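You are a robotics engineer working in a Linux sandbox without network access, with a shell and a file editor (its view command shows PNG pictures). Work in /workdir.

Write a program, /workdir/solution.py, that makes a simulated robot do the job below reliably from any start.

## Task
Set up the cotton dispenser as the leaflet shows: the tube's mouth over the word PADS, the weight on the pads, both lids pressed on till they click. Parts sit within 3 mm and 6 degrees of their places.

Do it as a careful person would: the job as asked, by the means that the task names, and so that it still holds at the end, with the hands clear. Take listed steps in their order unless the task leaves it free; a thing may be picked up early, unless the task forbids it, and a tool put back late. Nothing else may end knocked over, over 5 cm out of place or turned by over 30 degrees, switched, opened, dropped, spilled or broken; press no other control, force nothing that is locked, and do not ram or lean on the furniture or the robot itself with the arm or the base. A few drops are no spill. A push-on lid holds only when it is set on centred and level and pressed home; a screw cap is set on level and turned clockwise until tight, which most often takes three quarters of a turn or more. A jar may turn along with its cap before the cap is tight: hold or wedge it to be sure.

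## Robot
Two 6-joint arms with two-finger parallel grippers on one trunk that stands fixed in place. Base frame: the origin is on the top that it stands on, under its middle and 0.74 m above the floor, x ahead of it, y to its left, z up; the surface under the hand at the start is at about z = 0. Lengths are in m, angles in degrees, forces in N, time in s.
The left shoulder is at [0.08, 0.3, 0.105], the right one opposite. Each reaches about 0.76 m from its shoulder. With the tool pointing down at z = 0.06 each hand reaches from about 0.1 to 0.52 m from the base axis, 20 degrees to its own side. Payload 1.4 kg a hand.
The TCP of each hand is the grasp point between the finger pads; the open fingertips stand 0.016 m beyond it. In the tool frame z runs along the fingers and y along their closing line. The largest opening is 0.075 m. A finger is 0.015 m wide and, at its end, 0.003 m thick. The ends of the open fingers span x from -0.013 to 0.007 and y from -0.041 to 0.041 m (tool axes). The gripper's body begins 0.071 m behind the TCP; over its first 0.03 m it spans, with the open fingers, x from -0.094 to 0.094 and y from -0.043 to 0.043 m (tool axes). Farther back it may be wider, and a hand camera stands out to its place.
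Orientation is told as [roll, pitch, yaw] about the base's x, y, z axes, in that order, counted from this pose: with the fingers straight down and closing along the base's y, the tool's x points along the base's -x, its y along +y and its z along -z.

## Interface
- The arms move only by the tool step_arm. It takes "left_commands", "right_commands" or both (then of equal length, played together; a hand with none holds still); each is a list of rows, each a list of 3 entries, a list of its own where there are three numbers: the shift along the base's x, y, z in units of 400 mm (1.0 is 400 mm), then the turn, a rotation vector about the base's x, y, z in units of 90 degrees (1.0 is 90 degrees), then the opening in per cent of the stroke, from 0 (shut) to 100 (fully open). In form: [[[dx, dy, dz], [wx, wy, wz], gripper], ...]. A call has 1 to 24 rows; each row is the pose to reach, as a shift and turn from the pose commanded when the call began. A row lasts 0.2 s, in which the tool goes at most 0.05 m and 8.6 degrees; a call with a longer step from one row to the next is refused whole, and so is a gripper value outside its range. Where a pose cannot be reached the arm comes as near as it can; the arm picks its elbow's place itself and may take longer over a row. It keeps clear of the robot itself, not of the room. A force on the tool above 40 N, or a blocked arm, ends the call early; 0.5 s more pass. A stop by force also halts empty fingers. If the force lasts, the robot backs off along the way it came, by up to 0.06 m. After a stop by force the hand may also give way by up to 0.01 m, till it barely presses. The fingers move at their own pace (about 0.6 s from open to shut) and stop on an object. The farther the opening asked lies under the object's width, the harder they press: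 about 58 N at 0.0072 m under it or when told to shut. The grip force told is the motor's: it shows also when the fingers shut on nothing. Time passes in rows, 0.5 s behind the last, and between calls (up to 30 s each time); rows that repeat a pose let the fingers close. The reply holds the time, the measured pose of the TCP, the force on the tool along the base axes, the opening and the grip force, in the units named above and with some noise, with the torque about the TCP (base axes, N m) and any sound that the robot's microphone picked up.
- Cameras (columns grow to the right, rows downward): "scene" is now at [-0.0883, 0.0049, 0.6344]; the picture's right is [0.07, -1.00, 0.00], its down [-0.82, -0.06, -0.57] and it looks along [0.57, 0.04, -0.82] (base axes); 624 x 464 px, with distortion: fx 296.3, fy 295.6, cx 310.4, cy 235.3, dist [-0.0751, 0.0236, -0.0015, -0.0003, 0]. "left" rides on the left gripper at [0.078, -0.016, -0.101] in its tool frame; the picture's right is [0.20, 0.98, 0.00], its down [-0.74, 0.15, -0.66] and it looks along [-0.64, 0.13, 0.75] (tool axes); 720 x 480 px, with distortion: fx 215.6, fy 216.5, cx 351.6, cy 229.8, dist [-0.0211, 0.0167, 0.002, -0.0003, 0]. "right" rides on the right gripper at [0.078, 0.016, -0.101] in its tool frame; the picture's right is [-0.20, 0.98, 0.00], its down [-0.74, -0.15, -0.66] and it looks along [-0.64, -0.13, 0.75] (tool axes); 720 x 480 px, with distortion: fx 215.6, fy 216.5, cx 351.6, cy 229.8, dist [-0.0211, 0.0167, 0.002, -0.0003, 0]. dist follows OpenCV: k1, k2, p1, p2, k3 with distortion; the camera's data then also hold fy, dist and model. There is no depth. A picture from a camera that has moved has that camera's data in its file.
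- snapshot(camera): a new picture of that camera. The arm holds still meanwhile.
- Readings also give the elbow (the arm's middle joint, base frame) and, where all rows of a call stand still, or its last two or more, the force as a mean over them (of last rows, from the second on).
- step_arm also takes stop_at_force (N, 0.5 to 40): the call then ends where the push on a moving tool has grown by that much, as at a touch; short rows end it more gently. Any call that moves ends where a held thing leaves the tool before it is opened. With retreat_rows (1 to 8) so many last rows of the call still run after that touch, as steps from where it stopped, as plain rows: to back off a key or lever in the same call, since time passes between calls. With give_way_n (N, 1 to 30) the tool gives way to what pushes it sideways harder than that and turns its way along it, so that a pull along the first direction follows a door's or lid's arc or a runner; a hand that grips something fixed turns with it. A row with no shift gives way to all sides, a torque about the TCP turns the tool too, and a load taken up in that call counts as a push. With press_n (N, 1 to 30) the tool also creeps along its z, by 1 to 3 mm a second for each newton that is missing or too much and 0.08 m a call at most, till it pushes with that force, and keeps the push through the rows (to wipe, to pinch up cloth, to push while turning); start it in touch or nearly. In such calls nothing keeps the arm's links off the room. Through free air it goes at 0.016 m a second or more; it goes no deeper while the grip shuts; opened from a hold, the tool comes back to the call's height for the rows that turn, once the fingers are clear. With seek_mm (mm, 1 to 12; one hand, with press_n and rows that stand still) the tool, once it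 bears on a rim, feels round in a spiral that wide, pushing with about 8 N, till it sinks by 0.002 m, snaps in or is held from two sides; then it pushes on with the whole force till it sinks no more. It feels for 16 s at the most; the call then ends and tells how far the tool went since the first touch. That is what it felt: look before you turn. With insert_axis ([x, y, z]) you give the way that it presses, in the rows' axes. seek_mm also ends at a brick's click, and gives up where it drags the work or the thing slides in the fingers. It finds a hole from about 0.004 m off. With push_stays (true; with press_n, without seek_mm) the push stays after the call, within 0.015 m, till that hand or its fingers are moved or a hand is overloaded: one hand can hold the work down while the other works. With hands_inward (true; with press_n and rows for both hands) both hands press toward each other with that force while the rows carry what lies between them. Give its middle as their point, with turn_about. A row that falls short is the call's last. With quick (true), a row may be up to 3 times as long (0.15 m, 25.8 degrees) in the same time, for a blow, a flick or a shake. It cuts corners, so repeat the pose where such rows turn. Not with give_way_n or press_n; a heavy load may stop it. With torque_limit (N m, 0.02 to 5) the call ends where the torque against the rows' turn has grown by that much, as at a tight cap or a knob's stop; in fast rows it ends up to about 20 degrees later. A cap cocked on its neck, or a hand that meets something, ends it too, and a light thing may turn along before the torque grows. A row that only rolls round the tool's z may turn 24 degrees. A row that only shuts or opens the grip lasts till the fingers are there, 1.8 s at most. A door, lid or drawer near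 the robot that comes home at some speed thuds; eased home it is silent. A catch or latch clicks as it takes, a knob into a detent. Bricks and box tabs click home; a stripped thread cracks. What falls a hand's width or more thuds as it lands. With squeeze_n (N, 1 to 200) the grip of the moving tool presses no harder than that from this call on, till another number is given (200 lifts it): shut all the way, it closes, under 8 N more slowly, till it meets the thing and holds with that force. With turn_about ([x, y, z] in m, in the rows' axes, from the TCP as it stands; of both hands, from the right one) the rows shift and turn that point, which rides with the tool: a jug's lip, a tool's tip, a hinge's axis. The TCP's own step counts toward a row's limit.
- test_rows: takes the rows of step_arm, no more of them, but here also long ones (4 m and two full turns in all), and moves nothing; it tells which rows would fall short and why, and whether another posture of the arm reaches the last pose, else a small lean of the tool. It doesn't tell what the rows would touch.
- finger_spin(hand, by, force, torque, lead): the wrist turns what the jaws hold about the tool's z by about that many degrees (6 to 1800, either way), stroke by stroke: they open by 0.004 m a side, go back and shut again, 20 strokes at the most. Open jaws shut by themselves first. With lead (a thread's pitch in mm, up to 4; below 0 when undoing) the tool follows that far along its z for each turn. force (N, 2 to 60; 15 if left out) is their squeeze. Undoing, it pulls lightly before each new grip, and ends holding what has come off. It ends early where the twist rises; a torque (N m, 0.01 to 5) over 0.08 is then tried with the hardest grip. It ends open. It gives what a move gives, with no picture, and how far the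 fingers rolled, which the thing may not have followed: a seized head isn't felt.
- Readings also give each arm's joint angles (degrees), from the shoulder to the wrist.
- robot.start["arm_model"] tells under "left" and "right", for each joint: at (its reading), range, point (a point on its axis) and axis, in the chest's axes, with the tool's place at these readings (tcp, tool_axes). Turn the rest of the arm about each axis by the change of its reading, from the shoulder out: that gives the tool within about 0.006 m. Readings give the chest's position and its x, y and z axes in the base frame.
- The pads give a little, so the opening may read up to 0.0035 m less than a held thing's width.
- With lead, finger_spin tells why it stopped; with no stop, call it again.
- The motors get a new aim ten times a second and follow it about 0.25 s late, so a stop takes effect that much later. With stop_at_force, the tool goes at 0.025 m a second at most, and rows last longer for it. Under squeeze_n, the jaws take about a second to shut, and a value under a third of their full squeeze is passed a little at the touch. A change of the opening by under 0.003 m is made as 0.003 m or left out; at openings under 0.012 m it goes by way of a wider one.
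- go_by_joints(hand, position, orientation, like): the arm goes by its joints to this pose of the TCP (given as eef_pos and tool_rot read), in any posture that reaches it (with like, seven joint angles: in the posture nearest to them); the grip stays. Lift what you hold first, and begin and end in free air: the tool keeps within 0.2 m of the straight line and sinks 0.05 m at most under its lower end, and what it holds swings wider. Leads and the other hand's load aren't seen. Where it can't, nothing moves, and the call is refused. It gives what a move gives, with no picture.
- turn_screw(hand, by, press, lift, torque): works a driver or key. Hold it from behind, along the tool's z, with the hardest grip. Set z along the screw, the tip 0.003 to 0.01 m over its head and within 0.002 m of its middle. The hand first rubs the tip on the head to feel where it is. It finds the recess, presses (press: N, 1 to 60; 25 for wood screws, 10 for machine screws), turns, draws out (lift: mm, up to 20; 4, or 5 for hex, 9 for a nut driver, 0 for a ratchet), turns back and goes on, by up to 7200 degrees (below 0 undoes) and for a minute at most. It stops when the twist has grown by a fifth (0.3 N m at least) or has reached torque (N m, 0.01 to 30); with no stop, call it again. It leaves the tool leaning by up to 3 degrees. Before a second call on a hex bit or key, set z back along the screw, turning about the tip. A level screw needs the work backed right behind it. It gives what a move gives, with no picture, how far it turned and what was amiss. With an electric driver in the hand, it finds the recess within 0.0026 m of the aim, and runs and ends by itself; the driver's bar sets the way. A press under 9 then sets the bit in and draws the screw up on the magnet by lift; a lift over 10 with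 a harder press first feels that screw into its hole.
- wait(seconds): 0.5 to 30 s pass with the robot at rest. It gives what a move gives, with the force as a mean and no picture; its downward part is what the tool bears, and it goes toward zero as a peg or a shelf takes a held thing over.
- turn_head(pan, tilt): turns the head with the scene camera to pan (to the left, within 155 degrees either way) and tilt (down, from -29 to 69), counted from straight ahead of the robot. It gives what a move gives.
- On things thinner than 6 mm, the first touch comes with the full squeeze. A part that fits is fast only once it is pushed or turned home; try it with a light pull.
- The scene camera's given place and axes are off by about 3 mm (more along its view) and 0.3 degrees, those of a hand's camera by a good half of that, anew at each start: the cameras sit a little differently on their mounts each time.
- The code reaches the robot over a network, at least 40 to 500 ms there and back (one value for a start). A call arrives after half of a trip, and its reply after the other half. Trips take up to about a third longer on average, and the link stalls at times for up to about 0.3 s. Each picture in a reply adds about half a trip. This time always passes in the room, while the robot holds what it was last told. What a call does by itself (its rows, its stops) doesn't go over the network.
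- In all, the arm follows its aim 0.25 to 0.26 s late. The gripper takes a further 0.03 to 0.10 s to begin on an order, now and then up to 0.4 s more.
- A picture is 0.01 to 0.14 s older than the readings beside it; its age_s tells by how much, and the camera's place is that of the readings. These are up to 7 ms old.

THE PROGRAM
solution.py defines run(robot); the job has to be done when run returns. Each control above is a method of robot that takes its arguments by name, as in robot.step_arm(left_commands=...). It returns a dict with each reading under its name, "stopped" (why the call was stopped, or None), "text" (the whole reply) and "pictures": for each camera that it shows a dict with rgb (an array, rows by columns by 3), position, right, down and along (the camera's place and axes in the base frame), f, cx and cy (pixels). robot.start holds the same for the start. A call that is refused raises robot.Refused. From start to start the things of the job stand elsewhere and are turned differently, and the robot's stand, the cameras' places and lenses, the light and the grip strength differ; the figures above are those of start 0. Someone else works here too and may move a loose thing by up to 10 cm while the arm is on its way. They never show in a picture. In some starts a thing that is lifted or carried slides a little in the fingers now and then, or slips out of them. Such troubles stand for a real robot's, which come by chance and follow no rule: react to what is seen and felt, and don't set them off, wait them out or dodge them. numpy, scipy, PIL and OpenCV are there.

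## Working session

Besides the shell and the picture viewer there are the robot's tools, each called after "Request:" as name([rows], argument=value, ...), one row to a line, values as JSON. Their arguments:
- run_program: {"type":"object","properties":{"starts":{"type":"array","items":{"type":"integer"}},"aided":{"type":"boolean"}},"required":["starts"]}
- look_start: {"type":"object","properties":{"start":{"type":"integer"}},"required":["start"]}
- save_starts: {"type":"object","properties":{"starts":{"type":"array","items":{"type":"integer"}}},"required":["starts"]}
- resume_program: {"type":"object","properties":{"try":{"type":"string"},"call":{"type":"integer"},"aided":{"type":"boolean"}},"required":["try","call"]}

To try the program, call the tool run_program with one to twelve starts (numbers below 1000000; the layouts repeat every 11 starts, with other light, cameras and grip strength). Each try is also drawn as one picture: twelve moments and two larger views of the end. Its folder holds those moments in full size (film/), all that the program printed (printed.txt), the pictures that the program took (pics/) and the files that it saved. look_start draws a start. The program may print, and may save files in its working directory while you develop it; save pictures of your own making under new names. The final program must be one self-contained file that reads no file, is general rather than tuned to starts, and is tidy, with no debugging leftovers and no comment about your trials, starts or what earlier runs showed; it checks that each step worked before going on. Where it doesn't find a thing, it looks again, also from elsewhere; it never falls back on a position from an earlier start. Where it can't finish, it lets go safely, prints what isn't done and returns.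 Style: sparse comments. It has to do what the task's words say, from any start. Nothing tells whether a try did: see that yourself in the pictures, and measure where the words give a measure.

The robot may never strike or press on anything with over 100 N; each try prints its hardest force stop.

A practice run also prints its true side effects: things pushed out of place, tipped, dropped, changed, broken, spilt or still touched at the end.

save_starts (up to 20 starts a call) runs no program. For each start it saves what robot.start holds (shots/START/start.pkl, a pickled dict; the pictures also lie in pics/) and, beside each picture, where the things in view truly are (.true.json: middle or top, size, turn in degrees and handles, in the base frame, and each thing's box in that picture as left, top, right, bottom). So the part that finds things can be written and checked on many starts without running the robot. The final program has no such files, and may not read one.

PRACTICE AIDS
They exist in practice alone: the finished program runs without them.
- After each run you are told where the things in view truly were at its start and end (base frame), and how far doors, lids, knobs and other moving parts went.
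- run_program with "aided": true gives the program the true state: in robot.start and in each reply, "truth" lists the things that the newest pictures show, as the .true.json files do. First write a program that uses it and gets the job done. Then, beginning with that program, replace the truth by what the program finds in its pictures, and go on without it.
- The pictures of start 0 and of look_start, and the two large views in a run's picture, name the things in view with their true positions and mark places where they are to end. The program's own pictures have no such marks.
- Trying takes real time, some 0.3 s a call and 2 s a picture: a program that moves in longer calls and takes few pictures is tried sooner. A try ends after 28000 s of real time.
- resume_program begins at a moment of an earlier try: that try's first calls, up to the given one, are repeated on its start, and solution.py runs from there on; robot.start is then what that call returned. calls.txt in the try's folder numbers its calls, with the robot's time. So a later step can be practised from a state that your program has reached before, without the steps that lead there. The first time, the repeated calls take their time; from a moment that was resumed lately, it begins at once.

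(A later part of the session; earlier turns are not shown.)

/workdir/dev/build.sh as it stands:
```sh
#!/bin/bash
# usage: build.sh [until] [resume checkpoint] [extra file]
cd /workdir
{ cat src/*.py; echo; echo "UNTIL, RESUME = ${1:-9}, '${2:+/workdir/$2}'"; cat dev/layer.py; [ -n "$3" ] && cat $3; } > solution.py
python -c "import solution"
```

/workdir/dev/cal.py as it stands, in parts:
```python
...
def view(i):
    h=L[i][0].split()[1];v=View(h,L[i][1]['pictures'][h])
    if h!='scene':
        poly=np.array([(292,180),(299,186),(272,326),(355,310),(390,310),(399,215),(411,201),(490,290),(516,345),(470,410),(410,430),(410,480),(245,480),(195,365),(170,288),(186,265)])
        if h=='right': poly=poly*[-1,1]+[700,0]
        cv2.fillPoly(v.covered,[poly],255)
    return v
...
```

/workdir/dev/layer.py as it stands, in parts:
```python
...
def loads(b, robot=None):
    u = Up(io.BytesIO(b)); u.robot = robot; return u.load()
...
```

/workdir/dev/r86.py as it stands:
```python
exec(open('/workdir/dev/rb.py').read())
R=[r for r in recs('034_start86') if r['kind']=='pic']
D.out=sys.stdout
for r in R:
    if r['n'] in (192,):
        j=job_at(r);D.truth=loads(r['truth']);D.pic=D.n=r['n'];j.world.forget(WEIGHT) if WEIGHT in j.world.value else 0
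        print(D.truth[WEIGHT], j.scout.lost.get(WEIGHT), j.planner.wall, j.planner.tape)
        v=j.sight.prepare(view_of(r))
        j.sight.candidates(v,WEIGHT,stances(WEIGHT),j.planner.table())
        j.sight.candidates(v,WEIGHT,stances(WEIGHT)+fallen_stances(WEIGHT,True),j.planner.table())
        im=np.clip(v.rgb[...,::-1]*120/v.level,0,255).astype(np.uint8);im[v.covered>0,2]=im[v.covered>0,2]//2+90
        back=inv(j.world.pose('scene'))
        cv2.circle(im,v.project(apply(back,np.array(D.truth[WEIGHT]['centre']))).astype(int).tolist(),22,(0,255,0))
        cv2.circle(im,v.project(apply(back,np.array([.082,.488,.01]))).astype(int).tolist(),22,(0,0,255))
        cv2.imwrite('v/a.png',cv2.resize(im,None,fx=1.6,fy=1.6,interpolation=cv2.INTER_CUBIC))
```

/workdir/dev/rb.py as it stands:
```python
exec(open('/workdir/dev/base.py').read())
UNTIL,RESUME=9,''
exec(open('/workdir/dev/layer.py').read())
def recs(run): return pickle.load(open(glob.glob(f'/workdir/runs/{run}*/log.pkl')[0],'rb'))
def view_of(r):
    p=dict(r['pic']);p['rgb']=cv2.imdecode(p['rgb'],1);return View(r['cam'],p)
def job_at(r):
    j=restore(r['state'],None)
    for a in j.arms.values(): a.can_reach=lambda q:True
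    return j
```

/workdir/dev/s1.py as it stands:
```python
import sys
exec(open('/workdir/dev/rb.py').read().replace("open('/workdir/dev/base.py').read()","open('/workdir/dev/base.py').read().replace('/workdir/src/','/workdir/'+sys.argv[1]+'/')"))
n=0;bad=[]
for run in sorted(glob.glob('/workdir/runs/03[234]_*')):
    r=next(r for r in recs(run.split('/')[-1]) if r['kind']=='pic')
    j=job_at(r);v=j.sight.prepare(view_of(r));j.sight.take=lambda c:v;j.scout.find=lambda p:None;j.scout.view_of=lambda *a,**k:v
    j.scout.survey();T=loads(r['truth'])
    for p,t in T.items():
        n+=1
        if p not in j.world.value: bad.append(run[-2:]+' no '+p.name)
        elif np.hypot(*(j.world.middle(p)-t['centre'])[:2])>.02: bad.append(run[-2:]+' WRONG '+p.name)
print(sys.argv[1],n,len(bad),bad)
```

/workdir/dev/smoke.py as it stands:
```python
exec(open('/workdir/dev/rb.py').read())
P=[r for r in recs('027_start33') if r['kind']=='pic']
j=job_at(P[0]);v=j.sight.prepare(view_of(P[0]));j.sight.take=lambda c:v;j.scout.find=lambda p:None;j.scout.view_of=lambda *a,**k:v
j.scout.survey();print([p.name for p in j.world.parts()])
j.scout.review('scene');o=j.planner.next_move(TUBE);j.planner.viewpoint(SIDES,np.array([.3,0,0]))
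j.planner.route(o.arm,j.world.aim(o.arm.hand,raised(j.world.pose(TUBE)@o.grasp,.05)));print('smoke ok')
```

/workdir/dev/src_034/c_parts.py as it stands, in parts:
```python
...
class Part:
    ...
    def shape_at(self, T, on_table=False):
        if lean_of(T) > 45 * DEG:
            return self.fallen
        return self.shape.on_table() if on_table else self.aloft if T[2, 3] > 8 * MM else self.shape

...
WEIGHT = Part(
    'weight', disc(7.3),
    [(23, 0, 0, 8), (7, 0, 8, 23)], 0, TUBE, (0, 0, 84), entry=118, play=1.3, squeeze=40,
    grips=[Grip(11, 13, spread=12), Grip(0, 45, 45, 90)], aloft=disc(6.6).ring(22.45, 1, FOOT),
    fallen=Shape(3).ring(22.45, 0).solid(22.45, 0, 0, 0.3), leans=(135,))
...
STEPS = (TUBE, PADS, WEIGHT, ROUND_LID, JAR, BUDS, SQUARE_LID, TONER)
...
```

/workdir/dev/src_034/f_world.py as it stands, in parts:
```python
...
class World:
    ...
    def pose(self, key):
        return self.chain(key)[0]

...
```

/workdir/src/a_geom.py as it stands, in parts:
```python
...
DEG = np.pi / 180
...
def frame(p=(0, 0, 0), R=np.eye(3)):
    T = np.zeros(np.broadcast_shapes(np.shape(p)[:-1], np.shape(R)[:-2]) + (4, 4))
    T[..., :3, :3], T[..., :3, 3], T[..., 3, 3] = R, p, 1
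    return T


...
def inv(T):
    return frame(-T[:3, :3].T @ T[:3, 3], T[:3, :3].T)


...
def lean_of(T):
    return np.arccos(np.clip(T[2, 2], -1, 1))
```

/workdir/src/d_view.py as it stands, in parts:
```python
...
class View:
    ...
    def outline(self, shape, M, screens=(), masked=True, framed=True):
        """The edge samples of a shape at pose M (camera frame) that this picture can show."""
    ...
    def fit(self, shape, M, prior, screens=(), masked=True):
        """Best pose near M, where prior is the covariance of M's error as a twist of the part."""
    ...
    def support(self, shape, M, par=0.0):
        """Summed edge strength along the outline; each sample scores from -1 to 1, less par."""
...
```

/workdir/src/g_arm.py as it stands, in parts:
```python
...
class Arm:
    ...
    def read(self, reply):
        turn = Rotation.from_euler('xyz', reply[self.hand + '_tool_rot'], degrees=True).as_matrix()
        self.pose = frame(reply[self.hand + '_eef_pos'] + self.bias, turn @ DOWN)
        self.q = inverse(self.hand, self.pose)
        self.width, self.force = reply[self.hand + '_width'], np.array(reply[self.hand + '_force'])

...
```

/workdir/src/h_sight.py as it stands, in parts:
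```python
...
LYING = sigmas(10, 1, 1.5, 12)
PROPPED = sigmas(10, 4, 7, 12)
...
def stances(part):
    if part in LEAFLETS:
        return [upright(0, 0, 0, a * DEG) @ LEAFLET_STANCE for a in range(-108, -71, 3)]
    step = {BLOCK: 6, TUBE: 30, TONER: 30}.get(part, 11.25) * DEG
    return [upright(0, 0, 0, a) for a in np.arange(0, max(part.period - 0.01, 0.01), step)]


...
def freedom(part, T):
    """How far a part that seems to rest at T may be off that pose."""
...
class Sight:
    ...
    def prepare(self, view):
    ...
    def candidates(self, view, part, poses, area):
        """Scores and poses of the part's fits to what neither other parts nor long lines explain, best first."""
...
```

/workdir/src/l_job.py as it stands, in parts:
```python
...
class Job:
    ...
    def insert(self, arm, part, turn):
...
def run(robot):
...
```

```bash
cd /workdir && python - <<'E'
s=open('dev/s1.py').read()
s=s.replace("print(sys.argv[1],n,len(bad),bad)","    print(run[-2:],bad,flush=True);bad=[]\nprint('done',n)").replace("03[234]_*","03[34]_*")
open('dev/s1.py','w').write(s)
E
export OMP_NUM_THREADS=1 OPENBLAS_NUM_THREADS=1
nohup python dev/s1.py src > /tmp/s_new.txt 2>&1 &
nohup python dev/s1.py dev/src_034 > /tmp/s_old.txt 2>&1 &
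for i in $(seq 56); do sleep 10; grep -q done /tmp/s_new.txt && grep -q done /tmp/s_old.txt && break; done; paste /tmp/s_old.txt /tmp/s_new.txt | column -t -s$'\t'
```

```text
bash: column: command not found
```

```bash
cd /workdir && paste /tmp/s_old.txt /tmp/s_new.txt; pgrep -fa s1.py
```

```text
67 ['67 no weight', '67 no jar']	67 ['67 no weight', '67 no jar']
68 []	68 []
69 ['69 no jar']	69 ['69 no jar']
70 ['70 no jar']	70 ['70 no jar']
71 []	71 []
72 []	72 []
73 ['73 no weight', '73 no jar']	73 ['73 no weight', '73 no jar']
74 []	74 []
75 ['75 WRONG jar']	75 ['75 WRONG jar']
76 ['76 no weight']	76 ['76 no weight']
77 ['77 no jar']	77 ['77 no jar']
78 ['78 no jar']	78 ['78 no weight', '78 no jar']
73 ['73 no weight', '73 no jar']	73 ['73 no weight', '73 no jar']
74 []	74 ['74 no weight']
79 []	79 []
80 ['80 no jar']	
```

```bash
cd /workdir && kill 11110 11111 2>/dev/null; python - <<'E'
import sys; sys.path.insert(0,'dev'); from ed import sub
sub('h_','''                line = max(0, *(min(view.support(shape, frame(s * step) @ fit.pose) for s in (-1, 1)) for step in steps))
                score = (view.support(shape, fit.pose) + 2 * (fit.quality * seen - line)) / 3 / max(seen, 0.7 * whole)
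''','''                score = (view.support(shape, fit.pose) + 2 * fit.quality * seen) / 3 / max(seen, 0.7 * whole)
''','''        found, steps = [], camera[:2, :3] * max(part.height, 2 * part.radius)
''','''        found = []
''',"the part's fits to what neither other parts nor long lines explain, best first","the part's fits to what other parts don't explain, best first")
E
python dev/r86.py; echo "D.most = 12; D.cap = 3300" > /tmp/x.py; dev/build.sh 9 "" /tmp/x.py; python dev/smoke.py
```

```text
{'name': 'steel weight', 'centre': [0.207, 0.197, 0.012], 'size': [0.046, 0.046, 0.023], 'yaw': -132.0, 'tilt': 0, 'foot_top_z': [0.0, 0.023], 'n': 192} [0.2  0.2  0.05] 0.4860000000000001 -0.3179999999999997
[192 0]     cands [(0.16, 202, 196), (0.15, 202, 192), (-0.11, 224, -323), (-0.14, 471, -311)]
[192 0]     cands [(0.22, 564, -308), (0.18, 175, -308), (0.16, 591, -307), (0.16, 175, -308)]
['leaflet', 'leaflet', 'block', 'toner', 'bud sheaf', 'round lid', 'square lid', 'pad stack', 'tube', 'weight']
smoke ok
```

```bash
cd /workdir && sed -n 1,45p src/b_shape.py; cat > dev/s2.py <<'E'
exec(open('/workdir/dev/rb.py').read())
for run in sys.argv[1:]:
    r=next(r for r in recs(run) if r['kind']=='pic')
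    j=job_at(r);v=j.sight.prepare(view_of(r));T=loads(r['truth']);cam=j.world.pose('scene')
    c=np.array(T[WEIGHT]['centre'][:2])
    for sc,P in j.sight.candidates(v,WEIGHT,stances(WEIGHT),c+[[-.05],[.05]])[:1]:
        sh=WEIGHT.shape_at(P,True);M=inv(cam)@P;n=v.outline(sh,M)[:,11].sum()
        print(run,c,round(sc,2),P[:2,3],[round(v.support(sh,frame(s*st)@M)/n,2) for st in cam[:2,:3]*.046 for s in (-1,1)])
E
python dev/s2.py 033_start78 034_start74 034_start86 034_start79
```

```text
# ---------------------------------------------------------------- models of the parts

# Kinds of edge: steps to a brighter, bamboo, pink or teal inside; bright and teal lines; any step;
# the edge of a top face, which is brighter than the wall under it; the near foot of a wall.
BRIGHT, BAMBOO, PINK, TEAL, RIM, TRIM, STEP, TOP, FOOT = range(9)
MIXES = np.float32([[0.33, 0.34, 0.33], [0.4, 0.5, -0.9], [1.1, -2.6, 1.5], [-1.5, 0.4, 1.1],
                    [0.33, 0.34, 0.33], [-1, 0.4, 0.3]])


class Shape:
    """Edges and opaque solids of a part, given in millimetres.

    skin: the kind of its outline. proof: the quality of fit that shows it to be there.
    """

    def __init__(self, spacing=4.0, skin=STEP, proof=0.45):
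        self.spacing, self.skin, self.proof = spacing, skin, proof
        self.rows = np.zeros((0, 12))
        self.barrels = []
        self.solids = []

    @staticmethod
    def _rows(P, along, out, kind, width, weight):
        one = np.ones((len(P), 1))
        return np.hstack([P * MM, along * one * MM, out * one, one * [kind, width * MM, weight]])

    def _line(self, a, b, out, kind, width=0.0, weight=1.0):
        a, b = np.array(a, float), np.array(b, float)
        n = max(1, round(np.linalg.norm(b - a) / self.spacing))
        P = a + np.outer((np.arange(n) + 0.5) / n, b - a)
        return self._rows(P, (b - a) / n, unit(np.array(out, float)), kind, width, weight)

    def line(self, a, b, out, kind=STEP, width=0.0, weight=1.0):
        self.rows = np.vstack([self.rows, self._line(a, b, out, kind, width, weight)])
        return self

    def ring(self, r, z, kind=STEP, width=0.0, weight=1.0, at=(0, 0), arc=180.0, sign=1, rise=0):
        n = max(6, round(2 * arc * DEG * r / self.spacing))
        a = ((np.arange(n) + 0.5) / n * 2 - 1) * arc * DEG
        out = np.c_[np.sin(a), -np.cos(a), 0 * a]
        along = np.cross(UP, out) * 2 * arc * DEG * r / n
        rows = self._rows(out * r + [*at, z], along, UP * rise if rise else out * sign, kind, width, weight)
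        self.rows = np.vstack([self.rows, rows])
        return self

033_start78 [0.25 0.28] -0.03 [0.25 0.28] [np.float64(0.16), np.float64(0.08), np.float64(0.05), np.float64(-0.14)]
034_start74 [0.26 0.28] 0.02 [0.25 0.28] [np.float64(0.11), np.float64(0.31), np.float64(-0.11), np.float64(0.13)]
034_start86 [0.21 0.2 ] 0.12 [0.2  0.19] [np.float64(0.06), np.float64(-0.04), np.float64(0.18), np.float64(0.03)]
034_start79 [0.18 0.23] 0.17 [0.18 0.23] [np.float64(0.22), np.float64(0.07), np.float64(0.11), np.float64(0.09)]
```

```bash
cd /workdir && python - <<'E'
import sys; sys.path.insert(0,'dev'); from ed import sub
sub('h_','''                score = (view.support(shape, fit.pose) + 2 * fit.quality * seen) / 3 / max(seen, 0.7 * whole)
''','''                beside = [min(view.support(shape, frame(s * step) @ fit.pose) for s in (-1, 1)) for step in steps]
                line = max(0, *beside) * (freedom(part, T) in (LYING, PROPPED) if False else lean_of(T) > 10 * DEG)
                score = (view.support(shape, fit.pose) + 2 * (fit.quality * seen - line)) / 3 / max(seen, 0.7 * whole)
'''.replace("(freedom(part, T) in (LYING, PROPPED) if False else lean_of(T) > 10 * DEG)","(part in STEPS and lean_of(T) > 10 * DEG)"),'''        found = []
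        for rank, T in enumerate(self.shortlist''','''        found, steps = [], camera[:2, :3] * max(part.height, 2 * part.radius)
        for rank, T in enumerate(self.shortlist''',
"the part's fits to what other parts don't explain, best first","the part's fits to what neither other parts nor long lines explain, best first")
E
sed -n '/def candidates/,/return sorted/p' src/h_sight.py; python dev/r86.py; echo "D.most = 12; D.cap = 3300" > /tmp/x.py; dev/build.sh 9 "" /tmp/x.py; python dev/smoke.py; awk 'length>125' src/*.py
```

```text
    def candidates(self, view, part, poses, area):
        """Scores and poses of the part's fits to what neither other parts nor long lines explain, best first."""
        world, camera, covered = self.world, self.world.pose(view.name), view.covered.copy()
        view.covered |= view.stale
        perch = max(T[2, 3] * (lean_of(T) < DEG) for T in poses)
        for other in world.parts():
            props = perch > 0.02 if other is BLOCK else perch > 0.05 and world.parent[other] is not None
            if other is not part and not props:
                view.cover(apply(inv(camera) @ world.pose(other), other.hull), 1)
        found, steps = [], camera[:2, :3] * max(part.height, 2 * part.radius)
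        for rank, T in enumerate(self.shortlist(part, view.scan(part, camera, poses, area))):
            shape, M = part.shape_at(T, True), inv(camera) @ T
            A = adjoint(frame(UP * part.height / 2, T[:3, :3].T))
            prior = A * sigmas(4, 4, max(0.7, freedom(part, T)[3] / DEG), 12 if part in STEPS else 3) ** 2 @ A.T
            fit = view.fit(shape, M, prior) if rank < 5 else view.refine(shape, M, prior, M)
            if fit and fit.count > 20:
                seen, whole = (view.outline(shape, fit.pose, framed=f)[:, 11].sum() + 1 for f in (True, False))
                beside = [min(view.support(shape, frame(s * step) @ fit.pose) for s in (-1, 1)) for step in steps]
                line = max(0, *beside) * (part in STEPS and lean_of(T) > 10 * DEG)
                score = (view.support(shape, fit.pose) + 2 * (fit.quality * seen - line)) / 3 / max(seen, 0.7 * whole)
                found.append((score - 0.003 * fit.strain - max(shape.proof - 0.05, 0.3), T))
        view.covered = covered
        return sorted(found, key=lambda f: -f[0])
{'name': 'steel weight', 'centre': [0.207, 0.197, 0.012], 'size': [0.046, 0.046, 0.023], 'yaw': -132.0, 'tilt': 0, 'foot_top_z': [0.0, 0.023], 'n': 192} [0.2  0.2  0.05] 0.4860000000000001 -0.3179999999999997
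[192 0]     cands [(0.16, 202, 196), (0.15, 202, 192), (-0.11, 224, -323), (-0.14, 471, -311)]
[192 0]     cands [(0.16, 202, 196), (0.15, 202, 192), (-0.08, 191, 182), (-0.08, 564, -308)]
['leaflet', 'leaflet', 'block', 'toner', 'bud sheaf', 'round lid', 'square lid', 'pad stack', 'tube', 'weight']
smoke ok
```

Request:
run_program(starts=[86,73,84,89,90,91,92,93,94,95,96,97], aided=true)

```text
start 86: the program ran to its end; ended at 737 s after 422 calls; force stops 0; side effects: none; picture: runs/035_start86/film.png
truly, at the start (base frame, m): dispenser block middle [0.39, 0.106, 0.014], turned -81.0 degrees; pad tube middle [0.458, 0.313, 0.059], turned -52.0 degrees; cotton pad stack middle [0.269, 0.415, 0.033], turned -114.0 degrees; steel weight middle [0.206, 0.197, 0.012], turned -128.0 degrees; square bud jar middle [0.424, -0.131, 0.044], turned -115.0 degrees; cotton bud sheaf middle [0.198, -0.226, 0.037], turned -75.0 degrees; toner bottle middle [0.448, -0.254, 0.053], turned -83.0 degrees; round bamboo lid middle [0.162, 0.31, 0.014], turned -76.0 degrees; square bamboo lid middle [0.255, -0.121, 0.014], turned -101.0 degrees; wipe drawer middle [0.445, -0.372, 0.015], turned -89.0 degrees; wipe drawer middle [0.29, -0.37, 0.015], turned -92.0 degrees; wipe drawer middle [0.285, -0.46, 0.015], turned -88.0 degrees; green unit frame middle [0.388, -0.555, 0.059], turned -90.0 degrees; dispenser leaflet middle [0.594, 0.025, 0.133], turned -88.0 degrees; drawer unit leaflet middle [0.599, -0.645, 0.133], turned -90.0 degrees
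truly, at the end (base frame, m): dispenser block middle [0.39, 0.106, 0.014], turned -81.0 degrees; pad tube middle [0.381, 0.166, 0.073], turned -82.0 degrees; cotton pad stack middle [0.381, 0.166, 0.065], turned 143.0 degrees; steel weight middle [0.381, 0.166, 0.109], turned -134.0 degrees; square bud jar middle [0.391, 0.1, 0.058], turned -80.0 degrees; cotton bud sheaf middle [0.391, 0.099, 0.056], turned 2.0 degrees; toner bottle middle [0.4, 0.04, 0.067], turned -84.0 degrees; round bamboo lid middle [0.381, 0.166, 0.139], turned -157.0 degrees; square bamboo lid middle [0.391, 0.1, 0.109], turned 10.0 degrees
Setback: the pad stack is not where it was.
Setback: the jar does not go into the block.

start 73: the program ran to its end; ended at 886 s after 447 calls; force stops 0; side effects: none; picture: runs/035_start73/film.png
truly, at the start (base frame, m): dispenser block middle [0.26, 0.273, 0.014], turned -98.0 degrees; pad tube middle [0.423, 0.445, 0.059], turned -75.0 degrees; cotton pad stack middle [0.443, 0.526, 0.033], turned -89.0 degrees; steel weight middle [0.136, 0.383, 0.012], turned -62.0 degrees; square bud jar middle [0.377, 0.034, 0.044], turned -82.0 degrees; cotton bud sheaf middle [0.157, -0.078, 0.037], turned -119.0 degrees; toner bottle middle [0.365, -0.134, 0.053], turned -108.0 degrees; round bamboo lid middle [0.231, 0.459, 0.014], turned -114.0 degrees; square bamboo lid middle [0.12, 0.003, 0.014], turned -80.0 degrees; wipe drawer middle [0.395, -0.222, 0.015], turned -89.0 degrees; green unit frame middle [0.338, -0.405, 0.059], turned -90.0 degrees; wipe drawer middle [0.235, -0.31, 0.015], turned -88.0 degrees; wipe drawer middle [0.24, -0.22, 0.015], turned -92.0 degrees; drawer unit leaflet middle [0.549, -0.495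, 0.133], turned -90.0 degrees
truly, at the end (base frame, m): dispenser block middle [0.26, 0.273, 0.014], turned -98.0 degrees; pad tube middle [0.268, 0.334, 0.073], turned -97.0 degrees; cotton pad stack middle [0.268, 0.334, 0.065], turned -111.0 degrees; steel weight middle [0.269, 0.334, 0.109], turned -130.0 degrees; square bud jar middle [0.259, 0.267, 0.058], turned -7.0 degrees; cotton bud sheaf middle [0.259, 0.266, 0.056], turned -8.0 degrees; toner bottle middle [0.251, 0.207, 0.067], turned -98.0 degrees; round bamboo lid middle [0.268, 0.334, 0.139], turned -144.0 degrees; square bamboo lid middle [0.259, 0.267, 0.109], turned -7.0 degrees

start 84: the program ran to its end; ended at 724 s after 339 calls; force stops 0; side effects: cd jar is still touched; picture: runs/035_start84/film.png
truly, at the start (base frame, m): dispenser block middle [0.26, 0.273, 0.014], turned -98.0 degrees; pad tube middle [0.423, 0.445, 0.059], turned -75.0 degrees; cotton pad stack middle [0.443, 0.526, 0.033], turned -89.0 degrees; steel weight middle [0.136, 0.383, 0.012], turned -62.0 degrees; square bud jar middle [0.377, 0.034, 0.044], turned -82.0 degrees; cotton bud sheaf middle [0.157, -0.078, 0.037], turned -119.0 degrees; toner bottle middle [0.365, -0.134, 0.053], turned -108.0 degrees; round bamboo lid middle [0.231, 0.459, 0.014], turned -114.0 degrees; square bamboo lid middle [0.12, 0.003, 0.014], turned -80.0 degrees; wipe drawer middle [0.395, -0.222, 0.015], turned -89.0 degrees; green unit frame middle [0.338, -0.405, 0.059], turned -90.0 degrees; wipe drawer middle [0.235, -0.31, 0.015], turned -88.0 degrees; wipe drawer middle [0.24, -0.22, 0.015], turned -92.0 degrees; drawer unit leaflet middle [0.549, -0.495, 0.133], turned -90.0 degrees
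truly, at the end (base frame, m): dispenser block middle [0.26, 0.273, 0.014], turned -98.0 degrees; pad tube middle [0.269, 0.335, 0.073], turned -98.0 degrees; cotton pad stack middle [0.27, 0.334, 0.065], turned -111.0 degrees; steel weight middle [0.27, 0.334, 0.109], turned -130.0 degrees; square bud jar middle [0.344, 0.019, 0.212], turned -46.0 degrees; cotton bud sheaf middle [0.157, -0.078, 0.037], turned -119.0 degrees; toner bottle middle [0.365, -0.134, 0.053], turned -108.0 degrees; round bamboo lid middle [0.269, 0.335, 0.139], turned -145.0 degrees; square bamboo lid middle [0.119, 0.003, 0.014], turned -80.0 degrees; dispenser leaflet middle [0.555, 0.133, 0.133], turned -90.0 degrees; wipe drawer middle [0.395, -0.222, 0.015], turned -89.0 degrees; wipe drawer middle [0.24, -0.22, 0.015], turned -92.0 degrees; wipe drawer middle [0.235, -0.31, 0.015], turned -88.0 degrees
Setback: the left arm does not get close enough.
Setback: the right arm was stopped (stopped in row 14 (right hand): the held thing left the tool; the commanded pose is now the measured one).
Setback: the left arm finds no free way.
Setback: no arm reaches the place.
Setback: no arm reaches the place.
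Setback: no arm reaches the place.
Setback: no arm reaches the place.
Setback: no arm reaches the place.
Setback: no arm reaches the place.
Setback: no arm reaches the place.
Not done: jar, bud sheaf, square lid, toner.

start 89: the program ran to its end; ended at 525 s after 301 calls; force stops 0; side effects: none; picture: runs/035_start89/film.png
truly, at the start (base frame, m): dispenser block middle [0.371, 0.115, 0.014], turned -105.0 degrees; pad tube middle [0.374, 0.288, 0.059], turned -59.0 degrees; cotton pad stack middle [0.482, 0.385, 0.033], turned -92.0 degrees; steel weight middle [0.252, 0.285, 0.012], turned -95.0 degrees; square bud jar middle [0.465, -0.215, 0.044], turned -93.0 degrees; cotton bud sheaf middle [0.341, -0.254, 0.037], turned -84.0 degrees; toner bottle middle [0.519, -0.291, 0.053], turned -71.0 degrees; round bamboo lid middle [0.244, 0.366, 0.014], turned -123.0 degrees; square bamboo lid middle [0.211, -0.216, 0.014], turned -116.0 degrees; wipe drawer middle [0.445, -0.372, 0.015], turned -89.0 degrees; wipe drawer middle [0.29, -0.37, 0.015], turned -92.0 degrees; wipe drawer middle [0.285, -0.46, 0.015], turned -88.0 degrees; green unit frame middle [0.388, -0.555, 0.059], turned -90.0 degrees; dispenser leaflet middle [0.58, 0.046, 0.133], turned -93.0 degrees; drawer unit leaflet middle [0.599, -0.645, 0.133], turned -90.0 degrees
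truly, at the end (base frame, m): dispenser block middle [0.371, 0.115, 0.014], turned -105.0 degrees; pad tube middle [0.386, 0.175, 0.073], turned -105.0 degrees; cotton pad stack middle [0.387, 0.174, 0.065], turned -121.0 degrees; steel weight middle [0.386, 0.176, 0.109], turned -124.0 degrees; square bud jar middle [0.369, 0.109, 0.058], turned -15.0 degrees; cotton bud sheaf middle [0.369, 0.109, 0.056], turned -43.0 degrees; toner bottle middle [0.354, 0.051, 0.067], turned -107.0 degrees; round bamboo lid middle [0.386, 0.175, 0.139], turned -175.0 degrees; square bamboo lid middle [0.369, 0.109, 0.109], turned -15.0 degrees

start 90: the program ran to its end; ended at 652 s after 339 calls; force stops 0; side effects: none; picture: runs/035_start90/film.png
truly, at the start (base frame, m): dispenser block middle [0.321, 0.108, 0.014], turned -58.0 degrees; pad tube middle [0.284, 0.283, 0.059], turned -20.0 degrees; cotton pad stack middle [0.27, 0.399, 0.033], turned -83.0 degrees; steel weight middle [0.18, 0.232, 0.012], turned -78.0 degrees; square bud jar middle [0.403, -0.173, 0.044], turned -67.0 degrees; cotton bud sheaf middle [0.342, -0.294, 0.037], turned -120.0 degrees; toner bottle middle [0.454, -0.24, 0.053], turned -91.0 degrees; round bamboo lid middle [0.182, 0.365, 0.014], turned -102.0 degrees; square bamboo lid middle [0.172, -0.106, 0.014], turned -106.0 degrees; wipe drawer middle [0.445, -0.372, 0.015], turned -89.0 degrees; wipe drawer middle [0.29, -0.37, 0.015], turned -92.0 degrees; wipe drawer middle [0.285, -0.46, 0.015], turned -88.0 degrees; green unit frame middle [0.388, -0.555, 0.059], turned -90.0 degrees; dispenser leaflet middle [0.582, 0.02, 0.133], turned -90.0 degrees; drawer unit leaflet middle [0.599, -0.645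, 0.133], turned -90.0 degrees
truly, at the end (base frame, m): dispenser block middle [0.321, 0.108, 0.014], turned -58.0 degrees; pad tube middle [0.288, 0.161, 0.073], turned -58.0 degrees; cotton pad stack middle [0.288, 0.16, 0.065], turned -119.0 degrees; steel weight middle [0.287, 0.16, 0.109], turned -111.0 degrees; square bud jar middle [0.325, 0.103, 0.058], turned 33.0 degrees; cotton bud sheaf middle [0.324, 0.103, 0.056], turned -27.0 degrees; toner bottle middle [0.356, 0.052, 0.067], turned -59.0 degrees; round bamboo lid middle [0.288, 0.161, 0.139], turned 170.0 degrees; square bamboo lid middle [0.325, 0.103, 0.109], turned 33.0 degrees

start 91: the program ran to its end; ended at 606 s after 323 calls; force stops 0; side effects: none; picture: runs/035_start91/film.png
truly, at the start (base frame, m): dispenser block middle [0.342, 0.216, 0.014], turned -88.0 degrees; pad tube middle [0.39, 0.401, 0.059], turned -28.0 degrees; cotton pad stack middle [0.475, 0.393, 0.033], turned -104.0 degrees; steel weight middle [0.186, 0.322, 0.012], turned -54.0 degrees; square bud jar middle [0.358, -0.143, 0.044], turned -87.0 degrees; cotton bud sheaf middle [0.236, -0.147, 0.037], turned -112.0 degrees; toner bottle middle [0.483, -0.199, 0.053], turned -84.0 degrees; square bamboo lid middle [0.25, 0.011, 0.014], turned -84.0 degrees; wipe drawer middle [0.445, -0.272, 0.015], turned -89.0 degrees; wipe drawer middle [0.29, -0.27, 0.015], turned -92.0 degrees; wipe drawer middle [0.285, -0.36, 0.015], turned -88.0 degrees; green unit frame middle [0.388, -0.455, 0.059], turned -90.0 degrees; dispenser leaflet middle [0.548, 0.113, 0.133], turned -85.0 degrees; drawer unit leaflet middle [0.599, -0.545, 0.133], turned -90.0 degrees
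truly, at the end (base frame, m): dispenser block middle [0.342, 0.216, 0.014], turned -88.0 degrees; pad tube middle [0.34, 0.279, 0.073], turned -88.0 degrees; cotton pad stack middle [0.34, 0.279, 0.065], turned -65.0 degrees; steel weight middle [0.34, 0.279, 0.109], turned -104.0 degrees; square bud jar middle [0.342, 0.211, 0.058], turned -88.0 degrees; cotton bud sheaf middle [0.342, 0.211, 0.056], turned -64.0 degrees; toner bottle middle [0.345, 0.15, 0.067], turned -90.0 degrees; round bamboo lid middle [0.34, 0.279, 0.139], turned -158.0 degrees; square bamboo lid middle [0.342, 0.211, 0.109], turned 2.0 degrees

start 92: the program ran to its end; ended at 888 s after 474 calls; force stops 0; side effects: none; picture: runs/035_start92/film.png
truly, at the start (base frame, m): dispenser block middle [0.376, 0.125, 0.014], turned -66.0 degrees; pad tube middle [0.397, 0.295, 0.059], turned -47.0 degrees; cotton pad stack middle [0.335, 0.408, 0.033], turned -104.0 degrees; steel weight middle [0.178, 0.172, 0.012], turned -69.0 degrees; square bud jar middle [0.392, -0.145, 0.044], turned -131.0 degrees; cotton bud sheaf middle [0.263, -0.163, 0.037], turned -111.0 degrees; toner bottle middle [0.442, -0.278, 0.053], turned -95.0 degrees; round bamboo lid middle [0.252, 0.294, 0.014], turned -105.0 degrees; square bamboo lid middle [0.161, -0.125, 0.014], turned -91.0 degrees; wipe drawer middle [0.445, -0.372, 0.015], turned -89.0 degrees; wipe drawer middle [0.29, -0.37, 0.015], turned -92.0 degrees; wipe drawer middle [0.285, -0.46, 0.015], turned -88.0 degrees; dispenser leaflet middle [0.587, 0.097, 0.133], turned -91.0 degrees; green unit frame middle [0.388, -0.555, 0.059], turned -90.0 degrees; drawer unit leaflet middle [0.599, -0.645, 0.133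], turned -90.0 degrees
truly, at the end (base frame, m): dispenser block middle [0.376, 0.125, 0.014], turned -66.0 degrees; pad tube middle [0.35, 0.181, 0.073], turned -66.0 degrees; cotton pad stack middle [0.351, 0.181, 0.065], turned 161.0 degrees; steel weight middle [0.351, 0.18, 0.109], turned -60.0 degrees; square bud jar middle [0.379, 0.119, 0.058], turned -66.0 degrees; cotton bud sheaf middle [0.379, 0.12, 0.056], turned -63.0 degrees; toner bottle middle [0.402, 0.065, 0.067], turned -67.0 degrees; round bamboo lid middle [0.35, 0.181, 0.139], turned -141.0 degrees; square bamboo lid middle [0.379, 0.119, 0.109], turned 24.0 degrees
Setback: the jar does not go into the block.
Setback: the jar does not go into the block.

start 93: the program ran to its end; ended at 684 s after 321 calls; force stops 0; side effects: none; picture: runs/035_start93/film.png
truly, at the start (base frame, m): dispenser block middle [0.335, 0.129, 0.014], turned -97.0 degrees; pad tube middle [0.359, 0.29, 0.059], turned -52.0 degrees; cotton pad stack middle [0.271, 0.336, 0.033], turned -90.0 degrees; steel weight middle [0.164, 0.279, 0.012], turned -51.0 degrees; square bud jar middle [0.344, -0.148, 0.044], turned -88.0 degrees; cotton bud sheaf middle [0.357, -0.246, 0.037], turned -96.0 degrees; toner bottle middle [0.442, -0.249, 0.053], turned -63.0 degrees; square bamboo lid middle [0.142, -0.063, 0.014], turned -90.0 degrees; wipe drawer middle [0.395, -0.372, 0.015], turned -89.0 degrees; wipe drawer middle [0.24, -0.37, 0.015], turned -92.0 degrees; wipe drawer middle [0.235, -0.46, 0.015], turned -88.0 degrees; green unit frame middle [0.338, -0.555, 0.059], turned -90.0 degrees; dispenser leaflet middle [0.529, 0.033, 0.133], turned -93.0 degrees; drawer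 unit leaflet middle [0.549, -0.645, 0.133], turned -90.0 degrees
truly, at the end (base frame, m): dispenser block middle [0.335, 0.129, 0.014], turned -97.0 degrees; pad tube middle [0.341, 0.19, 0.073], turned -96.0 degrees; cotton pad stack middle [0.342, 0.19, 0.065], turned -127.0 degrees; steel weight middle [0.341, 0.191, 0.109], turned -117.0 degrees; square bud jar middle [0.334, 0.122, 0.058], turned -6.0 degrees; cotton bud sheaf middle [0.335, 0.122, 0.056], turned -42.0 degrees; toner bottle middle [0.327, 0.063, 0.067], turned -97.0 degrees; round bamboo lid middle [0.341, 0.19, 0.139], turned 176.0 degrees; square bamboo lid middle [0.334, 0.122, 0.109], turned -6.0 degrees

start 94: the program ran to its end; ended at 597 s after 313 calls; force stops 0; side effects: none; picture: runs/035_start94/film.png
truly, at the start (base frame, m): dispenser block middle [0.386, 0.102, 0.014], turned -98.0 degrees; pad tube middle [0.376, 0.277, 0.059], turned -47.0 degrees; cotton pad stack middle [0.339, 0.415, 0.033], turned -74.0 degrees; steel weight middle [0.177, 0.238, 0.012], turned -91.0 degrees; square bud jar middle [0.385, -0.144, 0.044], turned -80.0 degrees; cotton bud sheaf middle [0.416, -0.295, 0.037], turned -59.0 degrees; toner bottle middle [0.505, -0.193, 0.053], turned -54.0 degrees; round bamboo lid middle [0.232, 0.362, 0.014], turned -112.0 degrees; square bamboo lid middle [0.28, -0.154, 0.014], turned -54.0 degrees; wipe drawer middle [0.445, -0.372, 0.015], turned -89.0 degrees; wipe drawer middle [0.29, -0.37, 0.015], turned -92.0 degrees; wipe drawer middle [0.285, -0.46, 0.015], turned -88.0 degrees; green unit frame middle [0.388, -0.555, 0.059], turned -90.0 degrees; dispenser leaflet middle [0.581, 0.127, 0.133], turned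 -91.0 degrees; drawer unit leaflet middle [0.599, -0.645, 0.133], turned -90.0 degrees
truly, at the end (base frame, m): dispenser block middle [0.386, 0.102, 0.014], turned -98.0 degrees; pad tube middle [0.394, 0.163, 0.073], turned -99.0 degrees; cotton pad stack middle [0.395, 0.163, 0.065], turned 179.0 degrees; steel weight middle [0.394, 0.164, 0.109], turned -122.0 degrees; square bud jar middle [0.385, 0.096, 0.058], turned -8.0 degrees; cotton bud sheaf middle [0.385, 0.096, 0.056], turned 1.0 degrees; toner bottle middle [0.377, 0.036, 0.067], turned -100.0 degrees; round bamboo lid middle [0.394, 0.163, 0.139], turned 179.0 degrees; square bamboo lid middle [0.385, 0.096, 0.109], turned -8.0 degrees
Setback: the jar is not where it was.

start 95: the program ran to its end; ended at 745 s after 422 calls; force stops 0; side effects: none; picture: runs/035_start95/film.png
truly, at the start (base frame, m): dispenser block middle [0.26, 0.273, 0.014], turned -98.0 degrees; pad tube middle [0.423, 0.445, 0.059], turned -75.0 degrees; cotton pad stack middle [0.443, 0.526, 0.033], turned -89.0 degrees; steel weight middle [0.136, 0.383, 0.012], turned -62.0 degrees; square bud jar middle [0.377, 0.034, 0.044], turned -82.0 degrees; cotton bud sheaf middle [0.157, -0.078, 0.037], turned -119.0 degrees; toner bottle middle [0.365, -0.134, 0.053], turned -108.0 degrees; round bamboo lid middle [0.231, 0.459, 0.014], turned -114.0 degrees; square bamboo lid middle [0.12, 0.003, 0.014], turned -80.0 degrees; wipe drawer middle [0.395, -0.222, 0.015], turned -89.0 degrees; green unit frame middle [0.338, -0.405, 0.059], turned -90.0 degrees; wipe drawer middle [0.235, -0.31, 0.015], turned -88.0 degrees; wipe drawer middle [0.24, -0.22, 0.015], turned -92.0 degrees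; drawer unit leaflet middle [0.549, -0.495, 0.133], turned -90.0 degrees
truly, at the end (base frame, m): dispenser block middle [0.26, 0.273, 0.014], turned -98.0 degrees; pad tube middle [0.269, 0.334, 0.073], turned -99.0 degrees; cotton pad stack middle [0.268, 0.336, 0.065], turned -175.0 degrees; steel weight middle [0.268, 0.334, 0.109], turned -130.0 degrees; square bud jar middle [0.26, 0.268, 0.058], turned -7.0 degrees; cotton bud sheaf middle [0.259, 0.267, 0.056], turned -8.0 degrees; toner bottle middle [0.251, 0.208, 0.067], turned -98.0 degrees; round bamboo lid middle [0.269, 0.334, 0.139], turned -146.0 degrees; square bamboo lid middle [0.26, 0.268, 0.109], turned -7.0 degrees
Setback: the pad stack is not where it was.

start 96: the program ran to its end; ended at 637 s after 381 calls; force stops 0; side effects: none; picture: runs/035_start96/film.png
truly, at the start (base frame, m): dispenser block middle [0.297, 0.122, 0.014], turned -59.0 degrees; pad tube middle [0.36, 0.294, 0.059], turned -78.0 degrees; cotton pad stack middle [0.325, 0.404, 0.033], turned -63.0 degrees; steel weight middle [0.256, 0.283, 0.012], turned -93.0 degrees; square bud jar middle [0.472, -0.101, 0.044], turned -97.0 degrees; cotton bud sheaf middle [0.314, -0.282, 0.037], turned -113.0 degrees; toner bottle middle [0.454, -0.233, 0.053], turned -85.0 degrees; round bamboo lid middle [0.166, 0.307, 0.014], turned -82.0 degrees; square bamboo lid middle [0.333, -0.173, 0.014], turned -52.0 degrees; wipe drawer middle [0.445, -0.372, 0.015], turned -89.0 degrees; wipe drawer middle [0.29, -0.37, 0.015], turned -92.0 degrees; dispenser leaflet middle [0.556, 0.182, 0.133], turned -89.0 degrees; wipe drawer middle [0.285, -0.46, 0.015], turned -88.0 degrees; green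 unit frame middle [0.388, -0.555, 0.059], turned -90.0 degrees; drawer unit leaflet middle [0.599, -0.645, 0.133], turned -90.0 degrees
truly, at the end (base frame, m): dispenser block middle [0.297, 0.122, 0.014], turned -59.0 degrees; pad tube middle [0.266, 0.175, 0.073], turned -60.0 degrees; cotton pad stack middle [0.266, 0.174, 0.065], turned -99.0 degrees; steel weight middle [0.265, 0.175, 0.109], turned -123.0 degrees; square bud jar middle [0.3, 0.118, 0.058], turned 31.0 degrees; cotton bud sheaf middle [0.299, 0.117, 0.056], turned -28.0 degrees; toner bottle middle [0.33, 0.065, 0.067], turned -59.0 degrees; round bamboo lid middle [0.266, 0.175, 0.139], turned -164.0 degrees; square bamboo lid middle [0.3, 0.118, 0.109], turned -58.0 degrees

start 97: the program ran to its end; ended at 653 s after 329 calls; force stops 0; side effects: none; picture: runs/035_start97/film.png
truly, at the start (base frame, m): dispenser block middle [0.39, 0.106, 0.014], turned -81.0 degrees; pad tube middle [0.459, 0.312, 0.059], turned -51.0 degrees; cotton pad stack middle [0.269, 0.415, 0.033], turned -114.0 degrees; steel weight middle [0.206, 0.197, 0.012], turned -128.0 degrees; square bud jar middle [0.424, -0.131, 0.044], turned -115.0 degrees; cotton bud sheaf middle [0.198, -0.226, 0.037], turned -75.0 degrees; toner bottle middle [0.448, -0.254, 0.053], turned -84.0 degrees; round bamboo lid middle [0.162, 0.31, 0.014], turned -76.0 degrees; square bamboo lid middle [0.255, -0.121, 0.014], turned -101.0 degrees; wipe drawer middle [0.445, -0.372, 0.015], turned -89.0 degrees; wipe drawer middle [0.29, -0.37, 0.015], turned -92.0 degrees; wipe drawer middle [0.285, -0.46, 0.015], turned -88.0 degrees; green unit frame middle [0.388, -0.555, 0.059], turned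 -90.0 degrees; dispenser leaflet middle [0.594, 0.025, 0.133], turned -88.0 degrees; drawer unit leaflet middle [0.599, -0.645, 0.133], turned -90.0 degrees
truly, at the end (base frame, m): dispenser block middle [0.39, 0.106, 0.014], turned -81.0 degrees; pad tube middle [0.381, 0.167, 0.073], turned -82.0 degrees; cotton pad stack middle [0.38, 0.167, 0.065], turned 139.0 degrees; steel weight middle [0.381, 0.166, 0.109], turned -134.0 degrees; square bud jar middle [0.391, 0.099, 0.058], turned -81.0 degrees; cotton bud sheaf middle [0.391, 0.099, 0.056], turned 2.0 degrees; toner bottle middle [0.4, 0.04, 0.067], turned -82.0 degrees; round bamboo lid middle [0.381, 0.167, 0.139], turned -159.0 degrees; square bamboo lid middle [0.391, 0.099, 0.109], turned 9.0 degrees
```

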